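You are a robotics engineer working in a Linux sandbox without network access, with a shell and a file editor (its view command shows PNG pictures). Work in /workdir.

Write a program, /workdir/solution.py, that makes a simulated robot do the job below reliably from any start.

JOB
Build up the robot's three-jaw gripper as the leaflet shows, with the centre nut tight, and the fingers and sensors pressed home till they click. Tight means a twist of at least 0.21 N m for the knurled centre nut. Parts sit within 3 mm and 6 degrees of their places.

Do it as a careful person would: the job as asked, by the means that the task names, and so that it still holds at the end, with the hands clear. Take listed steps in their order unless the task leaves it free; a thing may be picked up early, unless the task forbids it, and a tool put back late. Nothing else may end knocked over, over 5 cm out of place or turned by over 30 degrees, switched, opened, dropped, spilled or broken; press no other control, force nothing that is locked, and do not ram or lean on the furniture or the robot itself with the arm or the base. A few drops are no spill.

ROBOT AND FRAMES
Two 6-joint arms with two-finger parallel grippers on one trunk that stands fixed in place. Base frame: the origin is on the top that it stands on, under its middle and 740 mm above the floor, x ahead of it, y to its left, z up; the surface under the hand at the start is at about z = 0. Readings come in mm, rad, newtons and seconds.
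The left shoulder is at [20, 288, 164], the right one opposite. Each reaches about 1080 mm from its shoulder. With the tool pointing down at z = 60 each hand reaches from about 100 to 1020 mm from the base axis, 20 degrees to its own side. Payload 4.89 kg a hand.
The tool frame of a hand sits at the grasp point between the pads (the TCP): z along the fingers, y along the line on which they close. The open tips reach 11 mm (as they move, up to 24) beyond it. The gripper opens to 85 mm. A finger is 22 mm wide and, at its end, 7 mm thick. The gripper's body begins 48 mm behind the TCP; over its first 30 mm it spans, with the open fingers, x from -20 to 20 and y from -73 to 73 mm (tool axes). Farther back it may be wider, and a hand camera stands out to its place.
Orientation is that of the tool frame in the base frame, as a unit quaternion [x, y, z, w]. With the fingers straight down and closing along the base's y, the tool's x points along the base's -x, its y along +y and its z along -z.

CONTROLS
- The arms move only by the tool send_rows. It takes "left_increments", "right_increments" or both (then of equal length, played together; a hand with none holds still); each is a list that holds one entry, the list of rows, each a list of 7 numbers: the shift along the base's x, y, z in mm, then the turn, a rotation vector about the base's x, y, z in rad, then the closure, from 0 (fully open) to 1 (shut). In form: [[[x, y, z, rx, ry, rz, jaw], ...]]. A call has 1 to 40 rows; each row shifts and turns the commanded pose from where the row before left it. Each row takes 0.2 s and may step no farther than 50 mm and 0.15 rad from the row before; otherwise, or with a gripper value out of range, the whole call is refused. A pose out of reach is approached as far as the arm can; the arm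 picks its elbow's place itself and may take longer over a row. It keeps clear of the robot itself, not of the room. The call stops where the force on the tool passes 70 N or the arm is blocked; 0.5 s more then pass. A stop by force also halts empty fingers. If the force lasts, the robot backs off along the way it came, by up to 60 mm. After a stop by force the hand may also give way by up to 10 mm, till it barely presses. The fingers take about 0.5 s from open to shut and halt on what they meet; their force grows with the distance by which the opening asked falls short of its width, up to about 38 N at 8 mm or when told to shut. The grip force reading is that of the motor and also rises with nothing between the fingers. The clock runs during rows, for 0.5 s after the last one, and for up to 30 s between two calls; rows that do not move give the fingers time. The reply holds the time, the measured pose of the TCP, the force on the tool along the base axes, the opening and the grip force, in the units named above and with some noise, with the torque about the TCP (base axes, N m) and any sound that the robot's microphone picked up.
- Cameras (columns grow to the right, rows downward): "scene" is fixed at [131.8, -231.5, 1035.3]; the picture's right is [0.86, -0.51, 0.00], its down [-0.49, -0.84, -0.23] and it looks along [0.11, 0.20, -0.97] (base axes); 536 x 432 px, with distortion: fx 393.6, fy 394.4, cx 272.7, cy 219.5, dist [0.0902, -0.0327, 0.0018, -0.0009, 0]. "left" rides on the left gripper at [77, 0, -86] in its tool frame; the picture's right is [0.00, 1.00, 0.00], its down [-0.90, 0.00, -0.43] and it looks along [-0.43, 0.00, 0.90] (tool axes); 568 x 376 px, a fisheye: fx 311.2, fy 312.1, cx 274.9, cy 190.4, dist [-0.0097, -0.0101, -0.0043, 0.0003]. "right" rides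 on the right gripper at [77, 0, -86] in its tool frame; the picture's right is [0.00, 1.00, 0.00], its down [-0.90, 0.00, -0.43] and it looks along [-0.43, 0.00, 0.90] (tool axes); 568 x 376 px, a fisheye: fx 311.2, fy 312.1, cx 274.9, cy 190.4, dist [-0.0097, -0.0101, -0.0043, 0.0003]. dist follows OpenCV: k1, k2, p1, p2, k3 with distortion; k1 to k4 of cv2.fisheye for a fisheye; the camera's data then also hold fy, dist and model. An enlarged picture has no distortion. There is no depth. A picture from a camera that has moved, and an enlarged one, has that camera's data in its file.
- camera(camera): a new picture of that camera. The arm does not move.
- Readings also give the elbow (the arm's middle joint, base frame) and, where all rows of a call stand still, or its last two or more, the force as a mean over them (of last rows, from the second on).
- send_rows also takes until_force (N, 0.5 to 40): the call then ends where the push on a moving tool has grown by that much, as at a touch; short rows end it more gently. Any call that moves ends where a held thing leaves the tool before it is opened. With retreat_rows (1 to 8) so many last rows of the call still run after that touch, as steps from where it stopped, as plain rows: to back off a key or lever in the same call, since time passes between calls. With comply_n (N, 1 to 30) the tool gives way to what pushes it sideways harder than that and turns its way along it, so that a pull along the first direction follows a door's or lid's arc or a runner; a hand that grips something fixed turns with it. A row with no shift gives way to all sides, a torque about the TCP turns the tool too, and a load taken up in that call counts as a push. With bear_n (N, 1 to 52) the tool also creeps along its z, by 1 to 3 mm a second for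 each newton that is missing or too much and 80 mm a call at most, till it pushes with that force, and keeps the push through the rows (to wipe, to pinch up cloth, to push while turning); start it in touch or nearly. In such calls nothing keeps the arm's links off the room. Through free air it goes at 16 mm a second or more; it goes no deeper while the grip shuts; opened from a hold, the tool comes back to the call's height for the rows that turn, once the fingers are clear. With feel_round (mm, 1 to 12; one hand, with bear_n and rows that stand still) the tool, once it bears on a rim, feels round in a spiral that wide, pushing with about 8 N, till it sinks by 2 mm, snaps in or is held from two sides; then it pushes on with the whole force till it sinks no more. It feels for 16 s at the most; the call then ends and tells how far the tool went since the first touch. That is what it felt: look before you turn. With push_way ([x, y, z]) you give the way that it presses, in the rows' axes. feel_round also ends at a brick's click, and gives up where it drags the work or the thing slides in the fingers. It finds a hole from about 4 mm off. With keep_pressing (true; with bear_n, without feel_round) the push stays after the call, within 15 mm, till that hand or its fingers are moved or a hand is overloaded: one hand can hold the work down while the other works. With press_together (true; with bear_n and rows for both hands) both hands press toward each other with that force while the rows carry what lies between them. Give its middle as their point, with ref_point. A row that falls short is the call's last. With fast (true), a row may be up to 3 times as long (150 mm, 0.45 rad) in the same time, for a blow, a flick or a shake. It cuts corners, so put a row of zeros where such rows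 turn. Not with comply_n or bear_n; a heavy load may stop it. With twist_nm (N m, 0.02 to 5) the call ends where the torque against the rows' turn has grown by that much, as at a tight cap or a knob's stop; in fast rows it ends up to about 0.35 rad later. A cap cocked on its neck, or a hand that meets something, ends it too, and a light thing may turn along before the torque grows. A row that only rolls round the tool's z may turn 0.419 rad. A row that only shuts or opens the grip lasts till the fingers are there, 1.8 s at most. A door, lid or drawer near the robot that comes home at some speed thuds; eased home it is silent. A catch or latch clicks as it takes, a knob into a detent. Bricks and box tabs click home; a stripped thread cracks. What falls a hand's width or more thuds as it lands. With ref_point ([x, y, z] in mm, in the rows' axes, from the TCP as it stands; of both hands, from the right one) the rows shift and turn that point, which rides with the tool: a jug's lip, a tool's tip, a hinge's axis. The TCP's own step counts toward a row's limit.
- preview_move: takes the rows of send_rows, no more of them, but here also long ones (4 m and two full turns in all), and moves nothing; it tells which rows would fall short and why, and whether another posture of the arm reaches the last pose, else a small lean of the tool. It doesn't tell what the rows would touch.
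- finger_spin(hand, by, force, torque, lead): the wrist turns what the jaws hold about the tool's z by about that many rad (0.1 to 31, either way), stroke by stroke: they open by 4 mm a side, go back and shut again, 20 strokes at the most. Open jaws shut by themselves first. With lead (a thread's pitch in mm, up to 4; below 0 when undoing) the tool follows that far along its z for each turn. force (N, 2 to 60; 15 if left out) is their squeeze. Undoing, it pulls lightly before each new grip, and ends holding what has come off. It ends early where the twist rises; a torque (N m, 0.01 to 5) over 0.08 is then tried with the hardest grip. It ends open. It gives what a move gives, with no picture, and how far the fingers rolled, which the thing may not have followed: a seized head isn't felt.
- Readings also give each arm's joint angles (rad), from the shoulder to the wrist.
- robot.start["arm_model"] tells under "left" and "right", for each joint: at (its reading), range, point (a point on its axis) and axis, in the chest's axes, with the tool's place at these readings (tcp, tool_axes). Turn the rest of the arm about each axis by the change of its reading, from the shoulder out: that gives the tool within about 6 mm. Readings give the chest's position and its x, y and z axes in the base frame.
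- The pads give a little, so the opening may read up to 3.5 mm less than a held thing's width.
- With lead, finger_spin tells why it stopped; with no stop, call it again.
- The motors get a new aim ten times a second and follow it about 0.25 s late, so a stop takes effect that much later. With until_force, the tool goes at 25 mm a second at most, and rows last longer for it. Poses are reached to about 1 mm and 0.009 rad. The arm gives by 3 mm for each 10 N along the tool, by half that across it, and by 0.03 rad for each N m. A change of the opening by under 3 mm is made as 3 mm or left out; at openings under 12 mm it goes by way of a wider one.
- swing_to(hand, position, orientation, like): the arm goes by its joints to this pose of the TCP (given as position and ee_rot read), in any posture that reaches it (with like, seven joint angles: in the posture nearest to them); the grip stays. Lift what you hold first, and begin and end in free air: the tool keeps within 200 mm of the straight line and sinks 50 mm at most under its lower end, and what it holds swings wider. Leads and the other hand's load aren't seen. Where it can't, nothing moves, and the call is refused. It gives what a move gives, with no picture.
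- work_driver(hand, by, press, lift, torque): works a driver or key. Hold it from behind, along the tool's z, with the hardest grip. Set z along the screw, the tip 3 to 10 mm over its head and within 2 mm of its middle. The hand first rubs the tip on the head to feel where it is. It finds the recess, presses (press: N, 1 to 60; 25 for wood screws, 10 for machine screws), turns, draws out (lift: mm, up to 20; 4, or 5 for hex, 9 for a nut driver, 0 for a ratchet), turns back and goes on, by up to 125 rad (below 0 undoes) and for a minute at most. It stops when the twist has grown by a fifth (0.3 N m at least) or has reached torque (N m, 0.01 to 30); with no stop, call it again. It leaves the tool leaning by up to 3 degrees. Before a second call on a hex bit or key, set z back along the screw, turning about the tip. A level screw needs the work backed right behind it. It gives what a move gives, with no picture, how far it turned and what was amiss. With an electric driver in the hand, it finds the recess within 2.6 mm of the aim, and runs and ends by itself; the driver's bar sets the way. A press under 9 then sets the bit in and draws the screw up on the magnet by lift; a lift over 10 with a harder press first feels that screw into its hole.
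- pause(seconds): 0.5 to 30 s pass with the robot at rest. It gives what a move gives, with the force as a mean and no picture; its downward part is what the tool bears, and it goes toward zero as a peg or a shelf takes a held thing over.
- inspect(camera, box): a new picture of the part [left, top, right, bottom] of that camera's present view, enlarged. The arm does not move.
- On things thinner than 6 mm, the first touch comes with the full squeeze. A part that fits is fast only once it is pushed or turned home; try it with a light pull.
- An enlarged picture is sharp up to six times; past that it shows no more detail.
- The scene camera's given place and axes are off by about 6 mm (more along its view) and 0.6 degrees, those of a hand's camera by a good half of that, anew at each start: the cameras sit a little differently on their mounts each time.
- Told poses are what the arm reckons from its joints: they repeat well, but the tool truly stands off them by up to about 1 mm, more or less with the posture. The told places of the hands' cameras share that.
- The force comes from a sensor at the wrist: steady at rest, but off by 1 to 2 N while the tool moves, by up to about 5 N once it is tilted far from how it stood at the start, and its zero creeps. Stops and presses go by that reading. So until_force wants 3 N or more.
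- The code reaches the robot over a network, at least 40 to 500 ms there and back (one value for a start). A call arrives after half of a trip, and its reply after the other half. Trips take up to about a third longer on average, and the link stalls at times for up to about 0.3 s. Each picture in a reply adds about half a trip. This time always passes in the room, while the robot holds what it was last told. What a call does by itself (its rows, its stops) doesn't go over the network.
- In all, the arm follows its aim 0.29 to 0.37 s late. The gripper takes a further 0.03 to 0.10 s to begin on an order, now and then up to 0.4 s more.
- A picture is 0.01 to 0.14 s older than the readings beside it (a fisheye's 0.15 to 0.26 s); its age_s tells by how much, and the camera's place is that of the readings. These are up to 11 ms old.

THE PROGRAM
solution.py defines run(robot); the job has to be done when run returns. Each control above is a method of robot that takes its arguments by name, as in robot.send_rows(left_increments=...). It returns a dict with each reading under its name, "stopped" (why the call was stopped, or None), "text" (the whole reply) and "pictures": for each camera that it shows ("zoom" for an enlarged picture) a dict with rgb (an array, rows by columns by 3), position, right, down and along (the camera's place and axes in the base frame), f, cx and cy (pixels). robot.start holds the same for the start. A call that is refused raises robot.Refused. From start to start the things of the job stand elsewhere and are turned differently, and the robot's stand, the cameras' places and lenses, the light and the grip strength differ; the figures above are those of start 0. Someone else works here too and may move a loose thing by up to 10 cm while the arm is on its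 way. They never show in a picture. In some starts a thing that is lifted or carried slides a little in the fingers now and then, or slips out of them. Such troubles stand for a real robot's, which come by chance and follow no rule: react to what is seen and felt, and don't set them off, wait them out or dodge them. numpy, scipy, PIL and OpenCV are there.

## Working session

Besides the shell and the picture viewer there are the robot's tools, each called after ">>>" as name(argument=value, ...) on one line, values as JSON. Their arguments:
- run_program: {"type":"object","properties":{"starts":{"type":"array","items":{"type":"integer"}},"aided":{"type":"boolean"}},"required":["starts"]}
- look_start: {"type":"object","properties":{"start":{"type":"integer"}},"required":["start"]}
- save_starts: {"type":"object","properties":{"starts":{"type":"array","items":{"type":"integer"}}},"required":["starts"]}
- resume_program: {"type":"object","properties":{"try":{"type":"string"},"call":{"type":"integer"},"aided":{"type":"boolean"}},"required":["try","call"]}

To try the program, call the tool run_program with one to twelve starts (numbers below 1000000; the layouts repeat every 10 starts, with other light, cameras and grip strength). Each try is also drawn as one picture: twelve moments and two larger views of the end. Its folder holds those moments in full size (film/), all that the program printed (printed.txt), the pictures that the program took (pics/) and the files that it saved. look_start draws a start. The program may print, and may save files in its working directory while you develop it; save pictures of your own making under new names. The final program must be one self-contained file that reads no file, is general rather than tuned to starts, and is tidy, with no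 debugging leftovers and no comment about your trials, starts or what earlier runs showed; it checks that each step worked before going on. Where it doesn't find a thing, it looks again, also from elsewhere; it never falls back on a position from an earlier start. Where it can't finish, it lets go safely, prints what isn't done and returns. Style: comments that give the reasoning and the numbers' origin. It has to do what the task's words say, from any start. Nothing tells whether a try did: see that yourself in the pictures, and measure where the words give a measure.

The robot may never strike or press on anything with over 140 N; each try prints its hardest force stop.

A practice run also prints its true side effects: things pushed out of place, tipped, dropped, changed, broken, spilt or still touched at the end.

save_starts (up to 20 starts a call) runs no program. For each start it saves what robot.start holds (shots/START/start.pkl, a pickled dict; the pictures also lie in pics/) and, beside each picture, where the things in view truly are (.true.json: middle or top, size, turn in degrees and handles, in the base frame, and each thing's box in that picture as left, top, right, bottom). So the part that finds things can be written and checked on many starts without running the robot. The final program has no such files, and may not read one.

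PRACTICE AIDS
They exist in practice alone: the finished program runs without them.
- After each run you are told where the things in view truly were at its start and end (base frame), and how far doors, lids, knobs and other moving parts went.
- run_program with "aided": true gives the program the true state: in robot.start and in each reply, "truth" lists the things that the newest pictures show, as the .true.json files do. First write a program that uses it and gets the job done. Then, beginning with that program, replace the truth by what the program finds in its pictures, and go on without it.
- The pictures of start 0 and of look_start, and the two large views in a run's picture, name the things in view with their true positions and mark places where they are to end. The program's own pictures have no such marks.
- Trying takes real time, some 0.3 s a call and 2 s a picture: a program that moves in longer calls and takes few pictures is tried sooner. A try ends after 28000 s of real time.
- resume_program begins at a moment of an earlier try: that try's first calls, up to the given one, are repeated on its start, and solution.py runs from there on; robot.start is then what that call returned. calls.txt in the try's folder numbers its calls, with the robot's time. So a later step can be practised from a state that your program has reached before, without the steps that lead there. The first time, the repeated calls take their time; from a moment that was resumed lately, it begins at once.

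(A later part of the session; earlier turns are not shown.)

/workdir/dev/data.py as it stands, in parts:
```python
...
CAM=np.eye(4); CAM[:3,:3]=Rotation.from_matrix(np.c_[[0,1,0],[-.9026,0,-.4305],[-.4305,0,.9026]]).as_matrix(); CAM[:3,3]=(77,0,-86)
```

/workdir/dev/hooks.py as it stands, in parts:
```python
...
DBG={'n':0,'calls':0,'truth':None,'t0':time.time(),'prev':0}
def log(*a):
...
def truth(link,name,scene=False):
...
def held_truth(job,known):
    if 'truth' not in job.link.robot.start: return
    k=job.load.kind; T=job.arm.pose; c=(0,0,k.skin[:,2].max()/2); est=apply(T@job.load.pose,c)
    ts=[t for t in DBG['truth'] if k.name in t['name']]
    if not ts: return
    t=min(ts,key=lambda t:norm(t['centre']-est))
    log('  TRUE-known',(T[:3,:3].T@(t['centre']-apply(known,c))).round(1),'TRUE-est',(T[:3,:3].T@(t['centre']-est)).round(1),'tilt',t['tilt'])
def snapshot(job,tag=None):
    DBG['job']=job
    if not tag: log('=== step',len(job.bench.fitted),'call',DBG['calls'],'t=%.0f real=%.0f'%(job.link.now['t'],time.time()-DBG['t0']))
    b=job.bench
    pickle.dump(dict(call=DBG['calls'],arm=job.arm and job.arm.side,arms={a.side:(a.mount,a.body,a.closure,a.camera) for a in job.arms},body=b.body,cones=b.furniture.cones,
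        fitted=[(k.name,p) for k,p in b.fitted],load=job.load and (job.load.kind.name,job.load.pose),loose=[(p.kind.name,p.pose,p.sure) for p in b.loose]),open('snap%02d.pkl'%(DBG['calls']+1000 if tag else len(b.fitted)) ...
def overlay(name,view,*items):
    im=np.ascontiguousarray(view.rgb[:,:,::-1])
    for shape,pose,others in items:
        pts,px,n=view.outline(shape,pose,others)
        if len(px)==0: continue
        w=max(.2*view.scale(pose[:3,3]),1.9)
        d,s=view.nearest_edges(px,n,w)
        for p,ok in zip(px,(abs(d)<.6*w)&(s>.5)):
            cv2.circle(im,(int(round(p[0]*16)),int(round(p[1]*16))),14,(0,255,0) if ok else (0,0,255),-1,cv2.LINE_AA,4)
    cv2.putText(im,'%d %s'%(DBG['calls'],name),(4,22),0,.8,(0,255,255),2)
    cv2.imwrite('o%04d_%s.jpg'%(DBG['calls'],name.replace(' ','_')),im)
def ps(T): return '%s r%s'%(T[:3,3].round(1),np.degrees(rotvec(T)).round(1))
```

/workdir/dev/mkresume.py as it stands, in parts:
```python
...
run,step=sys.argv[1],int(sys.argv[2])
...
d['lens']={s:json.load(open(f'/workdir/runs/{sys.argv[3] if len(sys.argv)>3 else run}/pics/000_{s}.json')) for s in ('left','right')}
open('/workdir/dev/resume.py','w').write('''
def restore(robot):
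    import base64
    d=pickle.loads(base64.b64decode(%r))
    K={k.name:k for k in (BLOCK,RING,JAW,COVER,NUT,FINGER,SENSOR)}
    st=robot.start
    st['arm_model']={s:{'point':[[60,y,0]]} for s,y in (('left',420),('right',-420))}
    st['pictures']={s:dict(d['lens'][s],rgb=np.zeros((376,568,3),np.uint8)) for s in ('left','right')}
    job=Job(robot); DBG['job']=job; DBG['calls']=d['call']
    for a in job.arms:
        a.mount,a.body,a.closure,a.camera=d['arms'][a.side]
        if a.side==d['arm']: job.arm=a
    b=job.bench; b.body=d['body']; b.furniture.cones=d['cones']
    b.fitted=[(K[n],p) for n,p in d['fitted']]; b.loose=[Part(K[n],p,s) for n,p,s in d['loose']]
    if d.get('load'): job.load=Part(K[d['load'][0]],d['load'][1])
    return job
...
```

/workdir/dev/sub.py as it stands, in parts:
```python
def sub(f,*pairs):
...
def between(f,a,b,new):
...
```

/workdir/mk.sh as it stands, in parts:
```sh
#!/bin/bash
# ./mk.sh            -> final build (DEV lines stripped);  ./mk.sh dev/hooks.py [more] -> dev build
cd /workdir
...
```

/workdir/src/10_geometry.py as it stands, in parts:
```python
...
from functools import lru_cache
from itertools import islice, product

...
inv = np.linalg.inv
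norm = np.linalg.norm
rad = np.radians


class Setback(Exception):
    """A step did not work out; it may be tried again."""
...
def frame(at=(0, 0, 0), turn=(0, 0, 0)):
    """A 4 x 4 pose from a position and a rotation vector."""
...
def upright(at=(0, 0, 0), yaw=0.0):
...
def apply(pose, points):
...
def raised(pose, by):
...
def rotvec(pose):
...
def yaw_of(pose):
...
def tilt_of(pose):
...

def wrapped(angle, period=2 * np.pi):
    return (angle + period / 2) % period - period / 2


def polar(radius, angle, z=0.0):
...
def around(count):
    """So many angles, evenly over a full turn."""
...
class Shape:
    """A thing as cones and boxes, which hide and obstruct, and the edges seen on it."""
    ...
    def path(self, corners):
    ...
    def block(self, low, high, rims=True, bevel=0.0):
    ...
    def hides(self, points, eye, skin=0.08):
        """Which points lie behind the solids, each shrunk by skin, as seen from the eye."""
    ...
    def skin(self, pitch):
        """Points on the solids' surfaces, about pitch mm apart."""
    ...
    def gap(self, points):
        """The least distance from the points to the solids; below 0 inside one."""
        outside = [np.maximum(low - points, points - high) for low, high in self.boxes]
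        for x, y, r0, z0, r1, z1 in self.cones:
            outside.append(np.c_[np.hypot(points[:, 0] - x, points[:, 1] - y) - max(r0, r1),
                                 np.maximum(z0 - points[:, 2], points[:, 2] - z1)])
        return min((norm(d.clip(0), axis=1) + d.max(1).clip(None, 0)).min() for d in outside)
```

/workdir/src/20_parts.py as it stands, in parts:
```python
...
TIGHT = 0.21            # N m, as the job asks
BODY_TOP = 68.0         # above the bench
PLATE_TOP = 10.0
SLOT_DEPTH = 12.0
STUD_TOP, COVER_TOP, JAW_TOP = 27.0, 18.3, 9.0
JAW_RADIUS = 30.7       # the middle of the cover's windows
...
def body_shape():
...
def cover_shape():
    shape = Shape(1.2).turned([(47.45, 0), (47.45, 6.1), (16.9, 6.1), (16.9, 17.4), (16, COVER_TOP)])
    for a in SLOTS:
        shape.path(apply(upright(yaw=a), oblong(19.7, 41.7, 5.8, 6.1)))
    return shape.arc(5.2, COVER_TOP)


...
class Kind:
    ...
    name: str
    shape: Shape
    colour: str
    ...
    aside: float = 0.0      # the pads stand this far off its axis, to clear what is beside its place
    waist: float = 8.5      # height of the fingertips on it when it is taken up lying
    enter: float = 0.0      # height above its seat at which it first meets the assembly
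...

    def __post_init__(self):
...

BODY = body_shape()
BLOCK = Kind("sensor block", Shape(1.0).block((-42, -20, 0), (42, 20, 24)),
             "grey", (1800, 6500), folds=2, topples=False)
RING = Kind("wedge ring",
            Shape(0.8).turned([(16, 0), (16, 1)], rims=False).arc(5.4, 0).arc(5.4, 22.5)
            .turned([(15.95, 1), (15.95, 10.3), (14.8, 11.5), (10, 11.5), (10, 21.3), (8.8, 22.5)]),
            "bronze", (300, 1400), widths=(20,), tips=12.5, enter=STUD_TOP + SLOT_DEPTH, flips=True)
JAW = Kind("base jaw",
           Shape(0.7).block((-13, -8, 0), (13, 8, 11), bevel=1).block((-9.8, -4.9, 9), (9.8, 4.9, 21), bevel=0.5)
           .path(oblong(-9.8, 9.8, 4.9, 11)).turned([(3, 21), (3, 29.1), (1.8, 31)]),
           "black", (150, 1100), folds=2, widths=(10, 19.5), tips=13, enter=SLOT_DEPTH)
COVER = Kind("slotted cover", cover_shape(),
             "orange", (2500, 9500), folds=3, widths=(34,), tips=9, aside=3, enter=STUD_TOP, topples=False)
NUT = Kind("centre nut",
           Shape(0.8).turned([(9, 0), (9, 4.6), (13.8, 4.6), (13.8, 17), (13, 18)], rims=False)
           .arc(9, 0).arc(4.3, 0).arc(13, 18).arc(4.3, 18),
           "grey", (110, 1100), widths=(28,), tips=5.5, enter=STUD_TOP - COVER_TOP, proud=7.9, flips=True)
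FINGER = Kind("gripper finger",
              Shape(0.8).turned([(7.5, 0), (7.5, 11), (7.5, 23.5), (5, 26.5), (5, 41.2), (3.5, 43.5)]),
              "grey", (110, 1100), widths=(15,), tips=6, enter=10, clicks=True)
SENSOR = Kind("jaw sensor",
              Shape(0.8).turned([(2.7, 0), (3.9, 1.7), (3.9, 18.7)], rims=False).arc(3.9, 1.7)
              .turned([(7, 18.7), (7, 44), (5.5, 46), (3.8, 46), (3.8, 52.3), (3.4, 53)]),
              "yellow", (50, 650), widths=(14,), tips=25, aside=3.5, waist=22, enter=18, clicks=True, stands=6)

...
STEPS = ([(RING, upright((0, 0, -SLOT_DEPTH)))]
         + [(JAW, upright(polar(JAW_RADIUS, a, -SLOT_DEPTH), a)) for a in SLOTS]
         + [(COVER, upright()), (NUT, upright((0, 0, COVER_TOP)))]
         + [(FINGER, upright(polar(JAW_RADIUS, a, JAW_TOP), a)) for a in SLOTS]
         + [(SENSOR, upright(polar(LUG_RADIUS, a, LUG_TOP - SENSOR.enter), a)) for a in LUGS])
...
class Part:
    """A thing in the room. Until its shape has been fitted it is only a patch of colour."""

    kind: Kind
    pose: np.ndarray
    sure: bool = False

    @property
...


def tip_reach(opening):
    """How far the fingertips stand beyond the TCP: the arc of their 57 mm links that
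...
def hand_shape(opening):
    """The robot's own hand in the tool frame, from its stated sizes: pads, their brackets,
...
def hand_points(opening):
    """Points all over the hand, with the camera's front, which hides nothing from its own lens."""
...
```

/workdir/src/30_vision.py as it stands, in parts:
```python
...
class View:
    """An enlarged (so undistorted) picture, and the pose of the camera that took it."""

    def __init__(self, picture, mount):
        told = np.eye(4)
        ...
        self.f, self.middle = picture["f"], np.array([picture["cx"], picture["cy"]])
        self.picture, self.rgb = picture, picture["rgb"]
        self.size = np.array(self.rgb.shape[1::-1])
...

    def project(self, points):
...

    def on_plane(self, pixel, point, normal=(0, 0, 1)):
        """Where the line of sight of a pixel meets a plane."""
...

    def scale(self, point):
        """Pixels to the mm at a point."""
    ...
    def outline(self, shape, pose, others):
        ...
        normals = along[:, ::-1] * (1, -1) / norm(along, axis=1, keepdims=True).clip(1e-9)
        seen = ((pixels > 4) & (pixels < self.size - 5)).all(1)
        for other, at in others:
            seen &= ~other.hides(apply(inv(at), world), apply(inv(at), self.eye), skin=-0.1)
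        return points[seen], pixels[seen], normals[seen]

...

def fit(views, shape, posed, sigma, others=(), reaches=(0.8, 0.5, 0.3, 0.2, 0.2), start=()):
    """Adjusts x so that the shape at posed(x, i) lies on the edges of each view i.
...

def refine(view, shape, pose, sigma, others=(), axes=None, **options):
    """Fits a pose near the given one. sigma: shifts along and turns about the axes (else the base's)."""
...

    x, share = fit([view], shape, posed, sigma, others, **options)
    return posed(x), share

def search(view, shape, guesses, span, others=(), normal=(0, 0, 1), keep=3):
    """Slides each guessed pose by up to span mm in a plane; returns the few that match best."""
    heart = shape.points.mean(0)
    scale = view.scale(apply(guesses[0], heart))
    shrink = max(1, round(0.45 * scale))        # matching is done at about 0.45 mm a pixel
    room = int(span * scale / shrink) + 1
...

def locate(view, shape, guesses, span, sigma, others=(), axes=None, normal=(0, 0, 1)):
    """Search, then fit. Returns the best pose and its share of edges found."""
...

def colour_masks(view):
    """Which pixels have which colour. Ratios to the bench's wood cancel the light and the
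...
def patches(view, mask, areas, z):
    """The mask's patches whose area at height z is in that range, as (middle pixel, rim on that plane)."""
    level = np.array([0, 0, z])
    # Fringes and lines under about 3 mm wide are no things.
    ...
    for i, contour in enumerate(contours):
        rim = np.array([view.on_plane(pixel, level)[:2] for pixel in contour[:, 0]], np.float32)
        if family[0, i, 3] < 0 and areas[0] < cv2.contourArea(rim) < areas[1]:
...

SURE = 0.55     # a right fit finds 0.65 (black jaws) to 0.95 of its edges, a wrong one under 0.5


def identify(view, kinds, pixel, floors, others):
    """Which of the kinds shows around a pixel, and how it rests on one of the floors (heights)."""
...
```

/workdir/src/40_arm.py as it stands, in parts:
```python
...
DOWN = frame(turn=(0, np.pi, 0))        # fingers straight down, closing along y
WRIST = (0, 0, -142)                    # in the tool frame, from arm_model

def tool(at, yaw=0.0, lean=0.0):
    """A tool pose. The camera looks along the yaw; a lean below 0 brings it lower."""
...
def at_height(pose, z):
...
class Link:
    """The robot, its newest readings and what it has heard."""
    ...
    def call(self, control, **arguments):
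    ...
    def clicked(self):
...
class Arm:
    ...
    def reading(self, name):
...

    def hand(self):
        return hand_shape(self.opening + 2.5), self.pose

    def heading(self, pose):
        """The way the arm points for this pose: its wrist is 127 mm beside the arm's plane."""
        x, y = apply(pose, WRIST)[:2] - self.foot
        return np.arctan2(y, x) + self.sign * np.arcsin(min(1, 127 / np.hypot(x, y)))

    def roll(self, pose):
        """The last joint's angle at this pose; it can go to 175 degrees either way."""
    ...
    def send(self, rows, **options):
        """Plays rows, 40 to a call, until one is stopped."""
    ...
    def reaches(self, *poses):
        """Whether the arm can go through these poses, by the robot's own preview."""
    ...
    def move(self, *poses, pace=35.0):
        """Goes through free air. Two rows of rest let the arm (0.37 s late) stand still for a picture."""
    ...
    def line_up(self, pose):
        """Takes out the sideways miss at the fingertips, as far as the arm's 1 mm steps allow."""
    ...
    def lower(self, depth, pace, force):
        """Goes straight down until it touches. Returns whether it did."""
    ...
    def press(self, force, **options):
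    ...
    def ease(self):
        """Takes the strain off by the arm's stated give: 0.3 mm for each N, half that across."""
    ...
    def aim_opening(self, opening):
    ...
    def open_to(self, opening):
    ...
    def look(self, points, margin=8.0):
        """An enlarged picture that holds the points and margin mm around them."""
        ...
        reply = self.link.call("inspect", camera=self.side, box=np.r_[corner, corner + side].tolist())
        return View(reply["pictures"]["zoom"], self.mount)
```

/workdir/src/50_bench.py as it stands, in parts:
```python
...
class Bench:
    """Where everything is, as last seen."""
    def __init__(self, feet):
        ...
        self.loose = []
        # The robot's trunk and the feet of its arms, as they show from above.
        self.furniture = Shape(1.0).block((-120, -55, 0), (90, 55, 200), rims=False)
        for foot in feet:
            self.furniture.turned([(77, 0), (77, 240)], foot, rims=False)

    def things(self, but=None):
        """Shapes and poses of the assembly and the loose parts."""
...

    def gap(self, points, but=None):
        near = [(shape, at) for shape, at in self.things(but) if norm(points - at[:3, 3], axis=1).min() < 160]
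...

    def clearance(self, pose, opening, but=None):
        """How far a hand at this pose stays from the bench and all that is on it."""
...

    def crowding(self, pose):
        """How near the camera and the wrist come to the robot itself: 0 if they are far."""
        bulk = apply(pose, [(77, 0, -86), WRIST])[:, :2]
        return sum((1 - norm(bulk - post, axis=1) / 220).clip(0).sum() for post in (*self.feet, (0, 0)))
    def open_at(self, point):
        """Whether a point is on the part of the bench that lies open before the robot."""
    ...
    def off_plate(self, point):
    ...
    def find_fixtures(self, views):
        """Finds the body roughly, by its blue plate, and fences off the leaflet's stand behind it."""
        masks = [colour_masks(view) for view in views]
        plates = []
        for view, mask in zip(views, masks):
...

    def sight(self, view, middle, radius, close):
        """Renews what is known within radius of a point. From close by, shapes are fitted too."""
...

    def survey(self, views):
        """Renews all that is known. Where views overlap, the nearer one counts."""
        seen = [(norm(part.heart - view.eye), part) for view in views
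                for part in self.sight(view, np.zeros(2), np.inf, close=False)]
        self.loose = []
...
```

```bash
cd /workdir && ls runs/014_start23 | grep -E '^o02[56]' | tr '\n' ' '; ls runs/014_start20 | grep -E '^o02[89]' | tr '\n' ' '; sed -n '247,266p' runs/014_start23/calls.txt | tr '\n' ';'; python3 dev/mont.py /tmp/m.jpg 3 560 runs/014_start26/o0044_sight.jpg runs/014_start26/o0047_sight.jpg $(ls runs/014_start20/o028[5-9]_sight.jpg) $(ls runs/014_start23/o02[56]*_sight.jpg | head -3)
```

```text
o0250_sight.jpg o0254_sight.jpg o0257_sight.jpg o0262_sight.jpg o0265_sight.jpg o0268_sight.jpg o0283_seated.jpg o0288_sight.jpg 247 617.5 s inspect;248 623.1 s send_rows;249 623.3 s inspect;250 623.5 s inspect;251 628.8 s send_rows;252 629.0 s preview_move;253 635.0 s send_rows;254 635.2 s inspect;255 635.5 s preview_move;256 640.0 s send_rows;257 640.1 s inspect;258 645.9 s send_rows;259 650.5 s send_rows;260 650.7 s preview_move;261 657.1 s send_rows;262 657.3 s inspect;263 658.1 s preview_move;264 663.1 s send_rows;265 663.3 s inspect;266 663.6 s preview_move;
```

View /tmp/m.jpg

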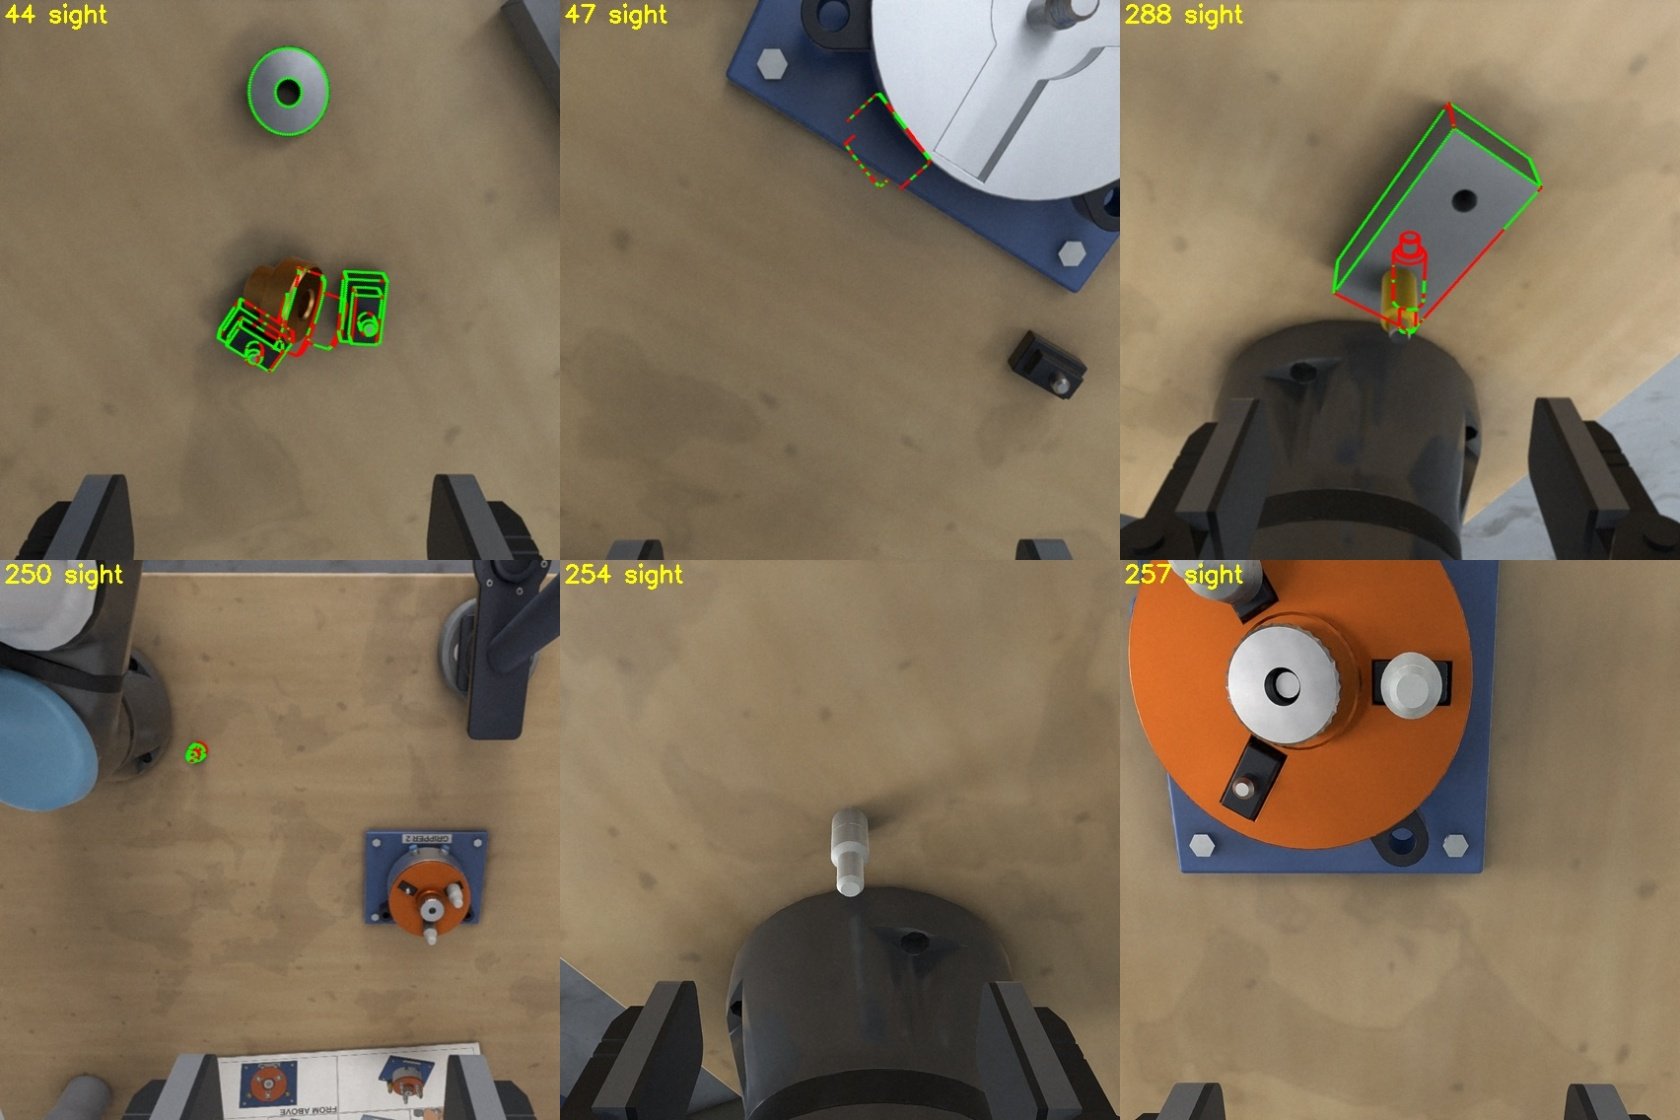

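```bash
cd /workdir && python3 - <<'E'
import pickle,glob
d=pickle.load(open(sorted(glob.glob('shots/*/start.pkl'))[0],'rb'))
for s in ('left','right'): print(s,d['arm_model'][s])
E
ls runs/014_start24/film | head -20 | tr '\n' ' '; python3 dev/mont.py /tmp/m.jpg 2 640 $(ls runs/014_start24/film/* | sed -n '4p;9p')
```

```text
left {'at': [0.29234, 0.13107, 0.0, 1.50901, 1.64043, 1.5708, 0.29322], 'range': [[-2.96706, 2.96706], [-1.65806, 1.95477], [0.0, 0.0], [0.03491, 2.86234], [-1.15192, 4.76475], [-2.96706, 2.96706], [-3.05433, 3.05433]], 'point': [[60.0, 420.0, 0.0], [20.2, 287.9, 0.0], [20.2, 287.9, 0.0], [111.2, 397.3, 421.4], [485.6, 284.6, 394.2], [449.0, 163.0, 394.2], [544.8, 134.1, 294.3]], 'axis': [[0.0, 0.0, -1.0], [0.2882, 0.9576, 0.0], [0.0, 0.0, 0.0], [0.2882, 0.9576, 0.0], [-0.2882, -0.9576, 0.0], [0.9576, -0.2882, 0.0004], [-0.0003, 0.0002, 1.0]], 'slides': [False, False, False, False, False, False, False], 'tcp': [544.9, 134.1, 152.2], 'tool_axes': [[-1.0, -0.0008, -0.0003], [-0.0008, 1.0, -0.0002], [0.0003, -0.0002, -1.0]]}
right {'at': [-0.02112, -0.17541, 0.0, 1.62996, 1.45473, 1.57097, -0.0199], 'range': [[-2.96706, 2.96706], [-1.65806, 1.95477], [0.0, 0.0], [0.03491, 2.86234], [-1.15192, 4.76475], [-2.96706, 2.96706], [-3.05433, 3.05433]], 'point': [[60.0, -420.0, 0.0], [62.9, -282.0, 0.0], [62.9, -282.0, 0.0], [-14.0, -411.4, 418.5], [375.2, -419.6, 464.0], [377.9, -292.7, 464.0], [477.9, -294.8, 364.0]], 'axis': [[0.0, 0.0, 1.0], [0.0211, 0.9998, 0.0], [0.0, 0.0, 0.0], [0.0211, 0.9998, 0.0], [-0.0211, -0.9998, 0.0], [-0.9998, 0.0211, -0.0001], [0.0001, -0.0002, -1.0]], 'slides': [False, False, False, False, False, False, False], 'tcp': [477.9, -294.8, 221.9], 'tool_axes': [[-1.0, 0.0012, -0.0001], [0.0012, 1.0, -0.0002], [0.0001, -0.0002, -1.0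]]}
00_0s.png 01_29s.png 02_65s.png 03_99s.png 04_135s.png 05_174s.png 06_229s.png 07_282s.png 08_354s.png 09_541s.png 10_710s.png 11_835s.png 
```

View /tmp/m.jpg

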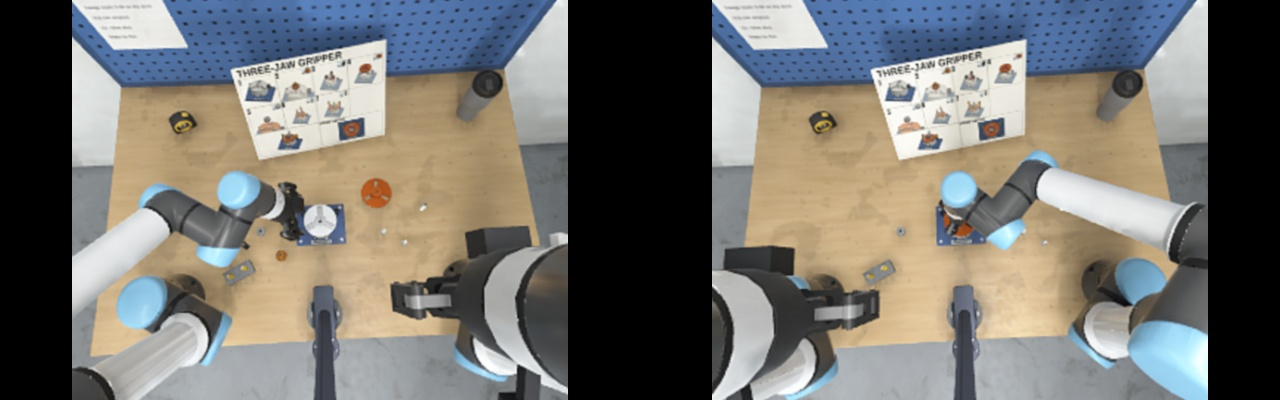

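```bash
cd /workdir && cp -r src src_v1 && python3 - <<'E'
import sys; sys.path.insert(0,'/workdir/dev')
from sub import *
# ---------------- geometry
sub('src/10_geometry.py',
('rad = np.radians\n','rad = np.radians\nUP = np.array([0, 0, 1.0])\n'),
('def wrapped(','''def unit(vector):
    return vector / norm(vector)


def wrapped('''))
open('src/10_geometry.py','a').write('''def hidden(things, points, eye, margin):
    """Which points lie behind any of the (shape, pose) things, each grown by the margin."""
    return np.any([shape.hides(apply(inv(at), points), apply(inv(at), eye), -margin) for shape, at in things], axis=0)

''')
s=open('src/10_geometry.py').read().replace('for d in outside)\n\ndef hidden','for d in outside)\n\n\ndef hidden').replace('for d in outside)\ndef hidden','for d in outside)\n\n\ndef hidden'); open('src/10_geometry.py','w').write(s)
# ---------------- parts
between('src/20_parts.py','    waist: float','BODY = body_shape()','''    waist: float = 0.0      # height on it of the stout portion by which it is taken up once it has fallen
    rights: float = 0.0     # degrees of tilt from which it safely settles on its foot: 2/3 of its tipping angle
    enter: float = 0.0      # height above its seat at which it first meets the assembly
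    proud: float = 2.5      # if it comes to rest higher above its seat than this, it has caught on something
    clicks: bool = False    # it is a push fit
    stands: float = 0.0     # height of its underside where it is kept

    def __post_init__(self):
        self.skin = self.shape.skin(5)
        self.heart = UP * self.skin[:, 2].mean()
        self.radius = norm(self.skin[:, :2], axis=1).max()

    def extent(self, way):
        return (self.skin @ way).max()

    def attitudes(self):
        """All the ways in which it can be turned, near enough together for a fit to start from."""
        return [upright(yaw=yaw) @ frame(turn=(0, tilt, 0)) @ upright(yaw=spin)
                for tilt in rad(np.arange(0, 181, 15)) for yaw in around(max(1, round(36 * np.sin(tilt))))
                for spin in around(12)[:12 // (self.folds or 12)]]


''')
sub('src/20_parts.py',
('folds=2, topples=False)','folds=2)'),
('tips=12.5, enter=STUD_TOP + SLOT_DEPTH, flips=True)','tips=12.5, waist=7, rights=42, enter=STUD_TOP + SLOT_DEPTH)'),
('tips=13, enter=SLOT_DEPTH)','tips=13, waist=7.5, rights=27, enter=SLOT_DEPTH)'),
('aside=3, enter=STUD_TOP, topples=False)','aside=3, rights=42, enter=STUD_TOP)'),
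('tips=5.5, enter=STUD_TOP - COVER_TOP, proud=7.9, flips=True)','tips=5.5, waist=11, rights=27,\n           enter=STUD_TOP - COVER_TOP, proud=7.9)'),
('tips=6, enter=10,','tips=6, waist=16, rights=15, enter=10,'),
('aside=3.5, waist=22, enter=18,','aside=3.5, waist=31, rights=15,\n              enter=18,'),
('''    """A thing in the room. Until its shape has been fitted it is only a patch of colour."""
''','''    """A thing in the room, and the share of its edges that were found: none if it is only a patch of colour."""
'''),
('    sure: bool = False\n','    share: float = 0.0\n'))
# ---------------- vision
sub('src/30_vision.py',
('''    """An enlarged (so undistorted) picture, and the pose of the camera that took it."""

    def __init__(self, picture, mount):''','''    """An enlarged (so undistorted) picture, the pose of the camera that took it, and the hand before it."""

    def __init__(self, picture, mount, hand):'''),
('self.picture, self.rgb = picture, picture["rgb"]','self.picture, self.rgb, self.hand = picture, picture["rgb"], hand'),
('''        seen = ((pixels > 4) & (pixels < self.size - 5)).all(1)
        for other, at in others:
            seen &= ~other.hides(apply(inv(at), world), apply(inv(at), self.eye), skin=-0.1)
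''','''        seen = ((pixels > 4) & (pixels < self.size - 5)).all(1) & ~hidden([*others, self.hand], world, self.eye, 0.1)
'''),
('def refine(view, shape','def refine(views, shape'),('fit([view], shape, posed','fit(views, shape, posed'),
('normal=(0, 0, 1), keep=3):\n    """Slides each guessed pose by up to span mm in a plane; returns the few that match best."""',
 'normal=UP, keep=3, step=0.45):\n    """Slides each guessed pose by up to span mm in a plane, in steps; returns the few that match best."""'),
('shrink = max(1, round(0.45 * scale))        # matching is done at about 0.45 mm a pixel','shrink = max(1, round(step * scale))'),
('reaches=(0.8, 0.5, 0.3, 0.2, 0.2), start=()','reaches=NEAR, start=()'),
('def fit(views','''NEAR = (1.5, 1.0, 0.6, 0.3, 0.2, 0.2)
FAR = (3, 3, 2, 2, 1.5, *NEAR)
SURE = 0.55     # a right fit finds 0.65 (black jaws) to 0.95 of its edges, a wrong one under 0.5


def fit(views'''))
between('src/30_vision.py','    def on_plane(','    def scale(','''    def on_plane(self, pixels, point, normal=UP):
        """Where the lines of sight of pixels meet a plane."""
        rays = (pixels - self.middle) / self.f @ self.pose[:3, :2].T + self.pose[:3, 2]
        return self.eye + rays * ((point - self.eye) @ normal / (rays @ normal))[..., None]

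    def region(self, z, test):
        """The mask of the pixels whose points on the level z pass a test, made for every fourth one."""
        columns, rows = self.size // 4
        points = self.on_plane(4 * np.indices((rows, columns))[::-1].reshape(2, -1).T + 1.5, UP * z)
        return cv2.resize(test(points).reshape(rows, columns).astype(np.uint8), self.rgb.shape[1::-1]) > 0

    def clear_of(self, things, z):
        """Where the level z shows past these things, with 1.5 mm to spare."""
        return self.region(z + 2, lambda points: ~hidden(things, points, self.eye, 1.5))

''')
between('src/30_vision.py','def locate(','def colour_masks','''def locate(view, shape, guesses, span, sigma, others=(), axes=None, **options):
    """Search, then fit. Returns the best pose and its share of edges found."""
    fits = [refine([view], shape, pose, sigma, others, axes, **options)
            for pose in search(view, shape, guesses, span, others, UP if axes is None else axes[:3, 2])]
    return max(fits, key=lambda entry: entry[1], default=(guesses[0], 0.0))


''')
sub('src/30_vision.py',('level = np.array([0, 0, z])','level = UP * z'),
('rim = np.array([view.on_plane(pixel, level)[:2] for pixel in contour[:, 0]], np.float32)','rim = view.on_plane(contour[:, 0], level)[:, :2].astype(np.float32)'))
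between('src/30_vision.py','SURE = 0.55     # a right fit finds 0.65 (black jaws) to 0.95 of its edges, a wrong one under 0.5\n\n\ndef identify',None,'''def behind(view, pixel, kind, turn, floor):
    """The pose of a part that shows around that pixel and rests on the floor (a height), turned so."""
    rest = raised(turn, floor + kind.extent(-turn[2, :3]))
    heart = apply(rest, kind.heart)
    return frame(view.on_plane(pixel, heart) - heart) @ rest


def find_standing(view, kinds, pixel, floors, others):
    """The part of these kinds that fits best around a pixel, standing on one of the floors."""
    found = []
    for kind, floor in product(kinds, floors):
        guesses = [behind(view, pixel, kind, upright(yaw=yaw), floor + kind.stands)
                   for yaw in around(90)[:90 // (kind.folds or 90)]]
        found.append(Part(kind, *locate(view, kind.shape, guesses, 10 + kind.radius / 4,
                                        (3, 3, 0.4, 0.002, 0.002, 0.1), others)))
    return max(found, key=lambda part: part.share)


def find_fallen(views, kind, spot, floor, others):
    """Likely poses of a part near a spot, turned any way: found in one view, fitted in both."""
    free = (4, 4, 4, 0.2, 0.2, 0.2)
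    for first, second in (views, views[::-1]):
        guesses = [behind(first, first.project(spot), kind, turn, floor) for turn in kind.attitudes()]
        fits = [refine([first], kind.shape, pose, free, others, reaches=FAR)
                for pose in search(first, kind.shape, guesses, 16, others, keep=14, step=0.8)]
        for pose, _ in sorted(fits, key=lambda entry: -entry[1])[:5]:
            sight = unit(spot - first.eye)
            depths = [frame(sight * along) @ pose for along in range(-16, 11, 2)]
            for pose in search(second, kind.shape, depths, 1.5, others, keep=1):
                yield Part(kind, *refine(views, kind.shape, pose, free, others, reaches=FAR))

''')
# ---------------- arm
sub('src/40_arm.py',
('WRIST = (0, 0, -142)                    # in the tool frame, from arm_model','WRIST = (0, 0, -242)                    # where the last two axes meet, from arm_model as the links below'),
('its wrist is 127 mm beside','its wrist is 133 mm beside'),('min(1, 127 / np.hypot(x, y))','min(1, 133 / np.hypot(x, y))'),
('    def roll(self, pose):','''    def links(self, pose):
        """Points along the arm at this pose, from the hand to the end of the forearm."""
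        aside, wrist = polar(1, self.heading(pose) + np.pi / 2), apply(pose, WRIST)
        joint = wrist - 100 * unit(np.cross(pose[:3, 2], aside))
        chain = [wrist + 50 * pose[:3, 2], wrist, joint, joint + 127 * self.sign * aside]
        return np.vstack([np.linspace(a, b, 3) for a, b in zip(chain[:-1], chain[1:])])

    def roll(self, pose):'''),
('''    def hand(self):
        return hand_shape(self.opening + 2.5), self.pose

''',''),
('return View(reply["pictures"]["zoom"], self.mount)','return View(reply["pictures"]["zoom"], self.mount, (hand_shape(self.opening + 2.5), self.pose))'))
# ---------------- bench
sub('src/50_bench.py',
('''        # The robot's trunk and the feet of its arms, as they show from above.
        self.furniture = Shape(1.0).block((-120, -55, 0), (90, 55, 200), rims=False)
''','''        # The robot's trunk, the feet of its arms, and the back of the bench with other people's things.
        self.furniture = (Shape(1.0).block((-120, -55, 0), (90, 55, 200), rims=False)
                          .block((580, -700, 0), (800, 700, 300), rims=False))
'''),
('bulk = apply(pose, [(77, 0, -86), WRIST])[:, :2]','bulk = apply(pose, [(77, 0, -86), np.multiply(WRIST, 0.7)])[:, :2]'))
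between('src/50_bench.py','    def things(','    def gap(','''    def assembly(self, but=None):
        return [(BODY, self.body)] + [(kind.shape, self.body @ at) for kind, at in self.fitted if at is not but]

    def things(self, but=None):
        """Shapes and poses of the assembly and the loose parts."""
        return self.assembly(but) + [(part.kind.shape, part.pose) for part in self.loose if part is not but]

    def missing(self, kinds):
        """Those of the kinds of which a part has yet to be fitted."""
        return [kind for kind in kinds if any(kind is step[0] for step in STEPS[len(self.fitted):])]

    @property
    def deck(self):
        """The height of the assembly's top face: the cover's or, till that is on, the body's."""
        return BODY_TOP + (0 if self.missing([COVER]) else COVER_DISC)

    def floors(self, spot):
        """The heights of the level faces on which a part at that spot may rest."""
        if spot[2] > BODY_TOP - SLOT_DEPTH:
            return [self.deck]
        return [0.0] * int(self.off_plate(spot) > -8) + [PLATE_TOP] * int(self.off_plate(spot) < 8)

''')
between('src/50_bench.py','    def clearance(','    def crowding(','')
between('src/50_bench.py','    def sight(','    def survey(','''    def sight(self, view, middle=UP, radius=np.inf, wanted=None):
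        """Renews what is known within radius of a point. If a kind is wanted, shapes are fitted
        too; if the point is on the assembly's top face, that kind is looked for there."""
        masks, seen = colour_masks(view), []
        fixed = self.assembly() + [(self.furniture, np.eye(4)), view.hand]
        if middle[2] < BODY_TOP:
            self.loose = [part for part in self.loose if norm(part.heart[:2] - middle[:2]) > radius]
            groups = [[BLOCK]] + [self.missing(kinds) for kinds in ([SENSOR], [COVER], [RING], [JAW], [NUT, FINGER])]
            level, clear = PLATE_TOP, view.clear_of(fixed, PLATE_TOP)
        else:
            groups, level = [[wanted]], self.deck + 6
            clear = view.clear_of(fixed, self.deck) & view.region(
                self.deck, lambda points: norm(points[:, :2] - self.body[:2, 3], axis=1) < 45)
        # A second round finds a part whose patch ran together with that of one found in the first.
        for kinds in [kinds for kinds in groups if kinds for _ in range(2 if wanted else 1)]:
            for pixel, rim in patches(view, masks[kinds[0].colour] & clear, kinds[0].areas, level):
                spot = np.r_[rim.mean(0), level]
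                known = [(part.kind.shape, part.pose) for part in seen]
                if (norm(spot[:2] - middle[:2]) > radius + 15 or not self.open_at(spot)
                        or any(part.kind.areas == kinds[0].areas and norm(view.project(part.heart) - pixel)
                               < 12 * view.scale(spot) for part in seen)):
                    continue
                # Going by its patch alone: the nut is 28 mm across, a finger 15.
                kind = kinds[0] if min(cv2.minAreaRect(rim)[1]) > 22 else kinds[-1]
                along = cv2.fitLine(rim, cv2.DIST_L2, 0, 0.01, 0.01)[:2, 0]
                part = Part(kind, behind(view, pixel, kind, upright(yaw=np.arctan2(along[1], along[0])),
                                         self.floors(spot)[0] + kind.stands))
                if wanted:
                    standing = find_standing(view, kinds, pixel, self.floors(spot), self.assembly() + known)
                    part = standing if standing.share > SURE else part
                part.patch = spot
                seen.append(part)
                if part.kind.colour in ("grey", "black"):
                    for colour in ("grey", "black"):
                        masks[colour] = masks[colour] & view.clear_of([(part.kind.shape, part.pose)], -2)
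        log('  sight', [(p.kind.name.split()[-1], p.heart.round().tolist(), round(float(p.share), 2)) for p in seen])  #DEV
        overlay('sight', view, *[(p.kind.shape, p.pose, []) for p in seen])  #DEV
        self.loose = seen + [old for old in self.loose
                             if not any(new.kind.areas == old.kind.areas and norm(new.heart - old.heart) < 22
                                        for new in seen)]
        return seen

''')
sub('src/50_bench.py',('self.sight(view, np.zeros(2), np.inf, close=False)','self.sight(view)'),
('''for view in views
                for part in self.sight(view)]''','for view in views for part in self.sight(view)]'))
sub('src/20_parts.py',('    share: float = 0.0\n','    share: float = 0.0\n    patch: np.ndarray = None    # the middle of its patch, taken to be as low as a lying part\n'),
('STUD_TOP, COVER_TOP, JAW_TOP = 27.0, 18.3, 9.0','STUD_TOP, COVER_TOP, COVER_DISC, JAW_TOP = 27.0, 18.3, 6.1, 9.0'),
('(47.45, 6.1), (16.9, 6.1)','(47.45, COVER_DISC), (16.9, COVER_DISC)'),('5.8, 6.1)','5.8, COVER_DISC)'))
E
cat > src/60_job.py <<'E'

# ---------------------------------------------------------------- ways to hold a part

# How far a hand can lean at the bench: to one side till its camera is 25 mm above the TCP, and
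# to the other so far that the two make the quarter turn which stands a lying part up.
LEANS = rad([-35, 55])
SPARE = 11.0        # the fingers open this much wider than the part to go round it


def righted(part, hold):
    """How a part that was taken with this hold (a tool pose in its frame) is best put down:
    the direction in its frame that is then up, and the tilt at which it comes to rest."""
    lean = np.clip(np.arctan2(hold[2, 0], -hold[2, 2]), *LEANS)
    up = hold[:3, :3] @ (np.sin(lean), 0, -np.cos(lean))
    if up[2] > np.cos(rad(part.kind.rights)):
        return up, 0.0
    if abs(up[2]) < 0.15 and part.pose[2, 2] < -0.8:
        return unit(up * (1, 1, 0)), np.pi / 2
    return part.pose[2, :3], tilt_of(part.pose)


def holds(part):
    """Ways to take a part as it rests: (cost, tool pose in the part's frame, width). Those for
    fitting it cost least, then those that right it, then those that can only move it."""
    kind, tilt = part.kind, tilt_of(part.pose)
    for side, width in enumerate(kind.widths if tilt < rad(50) else ()):
        for spin, lean in product(around(kind.folds or 12) + np.pi + side * np.pi / 2, rad([0, -16, 16, -30, 30])):
            # A leaning fingertip, 22 mm wide, hangs lower by one corner.
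            tips = tool((0, 0, kind.tips + 11 * abs(np.sin(lean))), spin, lean)
            yield 3 * side + 12 * lean ** 2, tips @ frame((kind.aside, 0, -tip_reach(width))), width
    if tilt < rad(20):
        return
    # The fingers close level, across the part or else from end to end.
    lying = tilt < rad(165)
    way = part.pose[:2, 2 if lying else 0]
    for yaw, lean in product(around(4 if lying or kind.folds else 12), np.r_[LEANS, rad([-18, 0, 20, 40])]):
        turn = frame(turn=rotvec(inv(part.pose) @ tool(UP, np.arctan2(way[1], way[0]) + yaw, lean)))
        across, up = turn[:3, 1], part.pose[2, :3]
        width = kind.extent(across) + kind.extent(-across)
        grip = UP * kind.waist + across * (kind.extent(across) - width / 2 - kind.waist * across[2])
        cost = 6 + 4 * righted(part, turn)[1] + 3 * abs(across[2]) + abs(lean)
        # The pads reach as far down as the floor allows, and cover the waist by 3 mm at least.
        for aside, depth in product((0, -4, 4, -8, 8), (6, 3) if width < 70 else ()):
            hold = frame(grip) @ turn @ frame((aside, 0, depth - tip_reach(width)))
            corner = (apply(hold, [(x, 0, tip_reach(width)) for x in (-11, 11)]) @ up).min() + kind.extent(-up)
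            lift = max(0, 2.2 - corner)
            yield cost + 0.15 * abs(aside) + 0.5 * lift - 0.25 * depth, frame(up * lift) @ hold, width


# ---------------------------------------------------------------- the job

class Job:
    def __init__(self, robot):
        self.link = Link(robot)
        self.arms = [Arm(self.link, "left"), Arm(self.link, "right")]
        self.bench = Bench([arm.foot for arm in self.arms])
        self.arm = None         # the arm at work; the other one is parked
        self.load = None        # the part in its hand, as it rested before
        self.held = None        # that part's pose in the tool frame
        self.setbacks = 0       # in the present step
        self.dice = np.random.default_rng(0)

    # ---- getting about

    @staticmethod
    def gate(arm):
        """A pose in free air between an arm's park and the bench."""
        return tool((380, arm.sign * 240, 550))

    def park(self, arm):
        """Folded high over the trunk, an arm leaves the other one the whole bench and overlooks it."""
        route = [at_height(arm.pose, 240)] if arm.pose[2, 3] < 230 else []
        arm.move(*route, self.gate(arm), tool((40, arm.sign * 145, 700), lean=rad(-5)), pace=45)

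    def use(self, arm):
        """Brings that arm to the bench and parks the other; with None, parks both."""
        if arm is self.arm:
            return
        if self.arm:
            self.park(self.arm)
        self.arm = arm
        if arm:
            if arm.body is not None:
                self.bench.body = arm.body
            above = tool((*self.bench.body[:2, 3], 300))
            arm.move(self.gate(arm), tool(above[:3, 3], arm.heading(above)), pace=45)

    def over(self, pose):
        """The pose at travelling height: the load 25 mm above the assembly or, away from that,
        above the tallest loose part. An empty hand keeps higher, where it sees more."""
        tops = [STUD_TOP] + [at[2, 3] + kind.extent(UP) for kind, at in self.bench.fitted]
        top = np.interp(norm(pose[:2, 3] - self.bench.body[:2, 3]), (180, 300),
                        (BODY_TOP + max(tops), SENSOR.stands + SENSOR.extent(UP)))
        return at_height(pose, top + 25 + (max(30, norm(self.held[:3, 3])) if self.load else 65))

    def room(self, pose, opening, but=None):
        """How far the hand and the wrist's housings (60 mm round their axes) stay from all else."""
        hand, links = apply(pose, hand_points(round(opening))), self.arm.links(pose)
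        return min(self.bench.gap(hand, but), self.bench.gap(links) - 60, links[:, 2].min() - 60)

    def route(self, goal):
        """A way up, across and down to the goal that the arm can go, or None."""
        start, end = self.over(self.arm.pose), self.over(goal)
        way, hub = (end - start)[:2, 3], self.bench.body[:2, 3]
        nearest = start[:2, 3] + way * np.clip((hub - start[:2, 3]) @ way / (way @ way + 1e-6), 0, 1)
        for stop in (nearest, hub):
            # The hand does its turning at the stop, where it is highest and farthest from the robot.
            turning = [self.over(frame((*(stop - pose[:2, 3]), 0)) @ pose) for pose in (start, end)]
            route = [start, *turning, end, goal]
            if self.arm.reaches(*route):
                return route
        return None

    def choose(self, options):
        """Of (cost, tool pose, ...) options, the cheapest that the arm can get to, and the way there.
        After a setback chance has a say, so that what failed is not simply done again."""
        def cost(option):
            roll = self.arm.roll(option[1])
            return (option[0] + 2 * self.bench.crowding(option[1]) + 0.05 * abs(roll)
                    + 0.1 * abs(roll - self.arm.roll(self.arm.pose)) + 0.3 * self.setbacks * self.dice.random())

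        failed = []
        for option in sorted(options, key=cost):
            if len(failed) < 20 and all(norm(rotvec(option[1] @ inv(pose))) > 0.1
                                        or norm((option[1] - pose)[:3, 3]) > 20 for pose in failed):
                route = self.route(option[1])
                if route:
                    return route, option
                failed.append(option[1])
        return None, None

    def carry(self, *poses):
        """Moves with a load, at 100 mm a second: what slips out then doesn't fly far."""
        self.arm.move(*poses, pace=20)
        self.feel_load()

    # ---- finding things

    def overviews(self):
        """A picture of each half of the bench from the parked hands."""
        self.use(None)
        return [arm.look([(x, arm.sign * y, 0) for x in (0, 560) for y in (-80, 500)], 0) for arm in self.arms]

    def calibrate(self, arm):
        """Looks at the body from four sides, and fits its pose and the camera's true seat together."""
        self.use(arm)
        middle = apply(self.bench.body, (0, 0, -8))
        guesses = [self.bench.body @ upright(UP * z, rad(yaw + flip))
                   for z in range(-15, 16, 3) for yaw in range(-4, 5, 2) for flip in (0, 180)]
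        views, poses = [], []
        for roll, lean, distance in ((-125, 0, 200), (-40, -22, 210), (45, 22, 240), (125, 0, 200)):
            turn = tool((0, 0, 0), arm.heading(tool(middle)) + rad(roll), rad(lean))
            camera = turn @ arm.camera
            arm.move(frame(middle - camera[:3, 2] * (distance + 10 * self.setbacks) - camera[:3, 3]) @ turn)
            view = arm.look(middle, 75)
            pose, share = locate(view, BODY, guesses, 25, (5, 5, 8, 0.02, 0.02, 0.05), reaches=FAR)
            log('  cal', ps(pose), round(share, 2))  #DEV
            if share > SURE + 0.1:
                views.append(view)
                poses.append(pose)
        if len(views) < 3:
            raise Setback("the gripper's body was not recognised")
        rough = upright((*np.mean([pose[:2, 3] for pose in poses], axis=0), BODY_TOP), yaw_of(poses[0]))

        def posed(x, i):
            # The camera's seat, the body's pose, and a little for each posture's own error.
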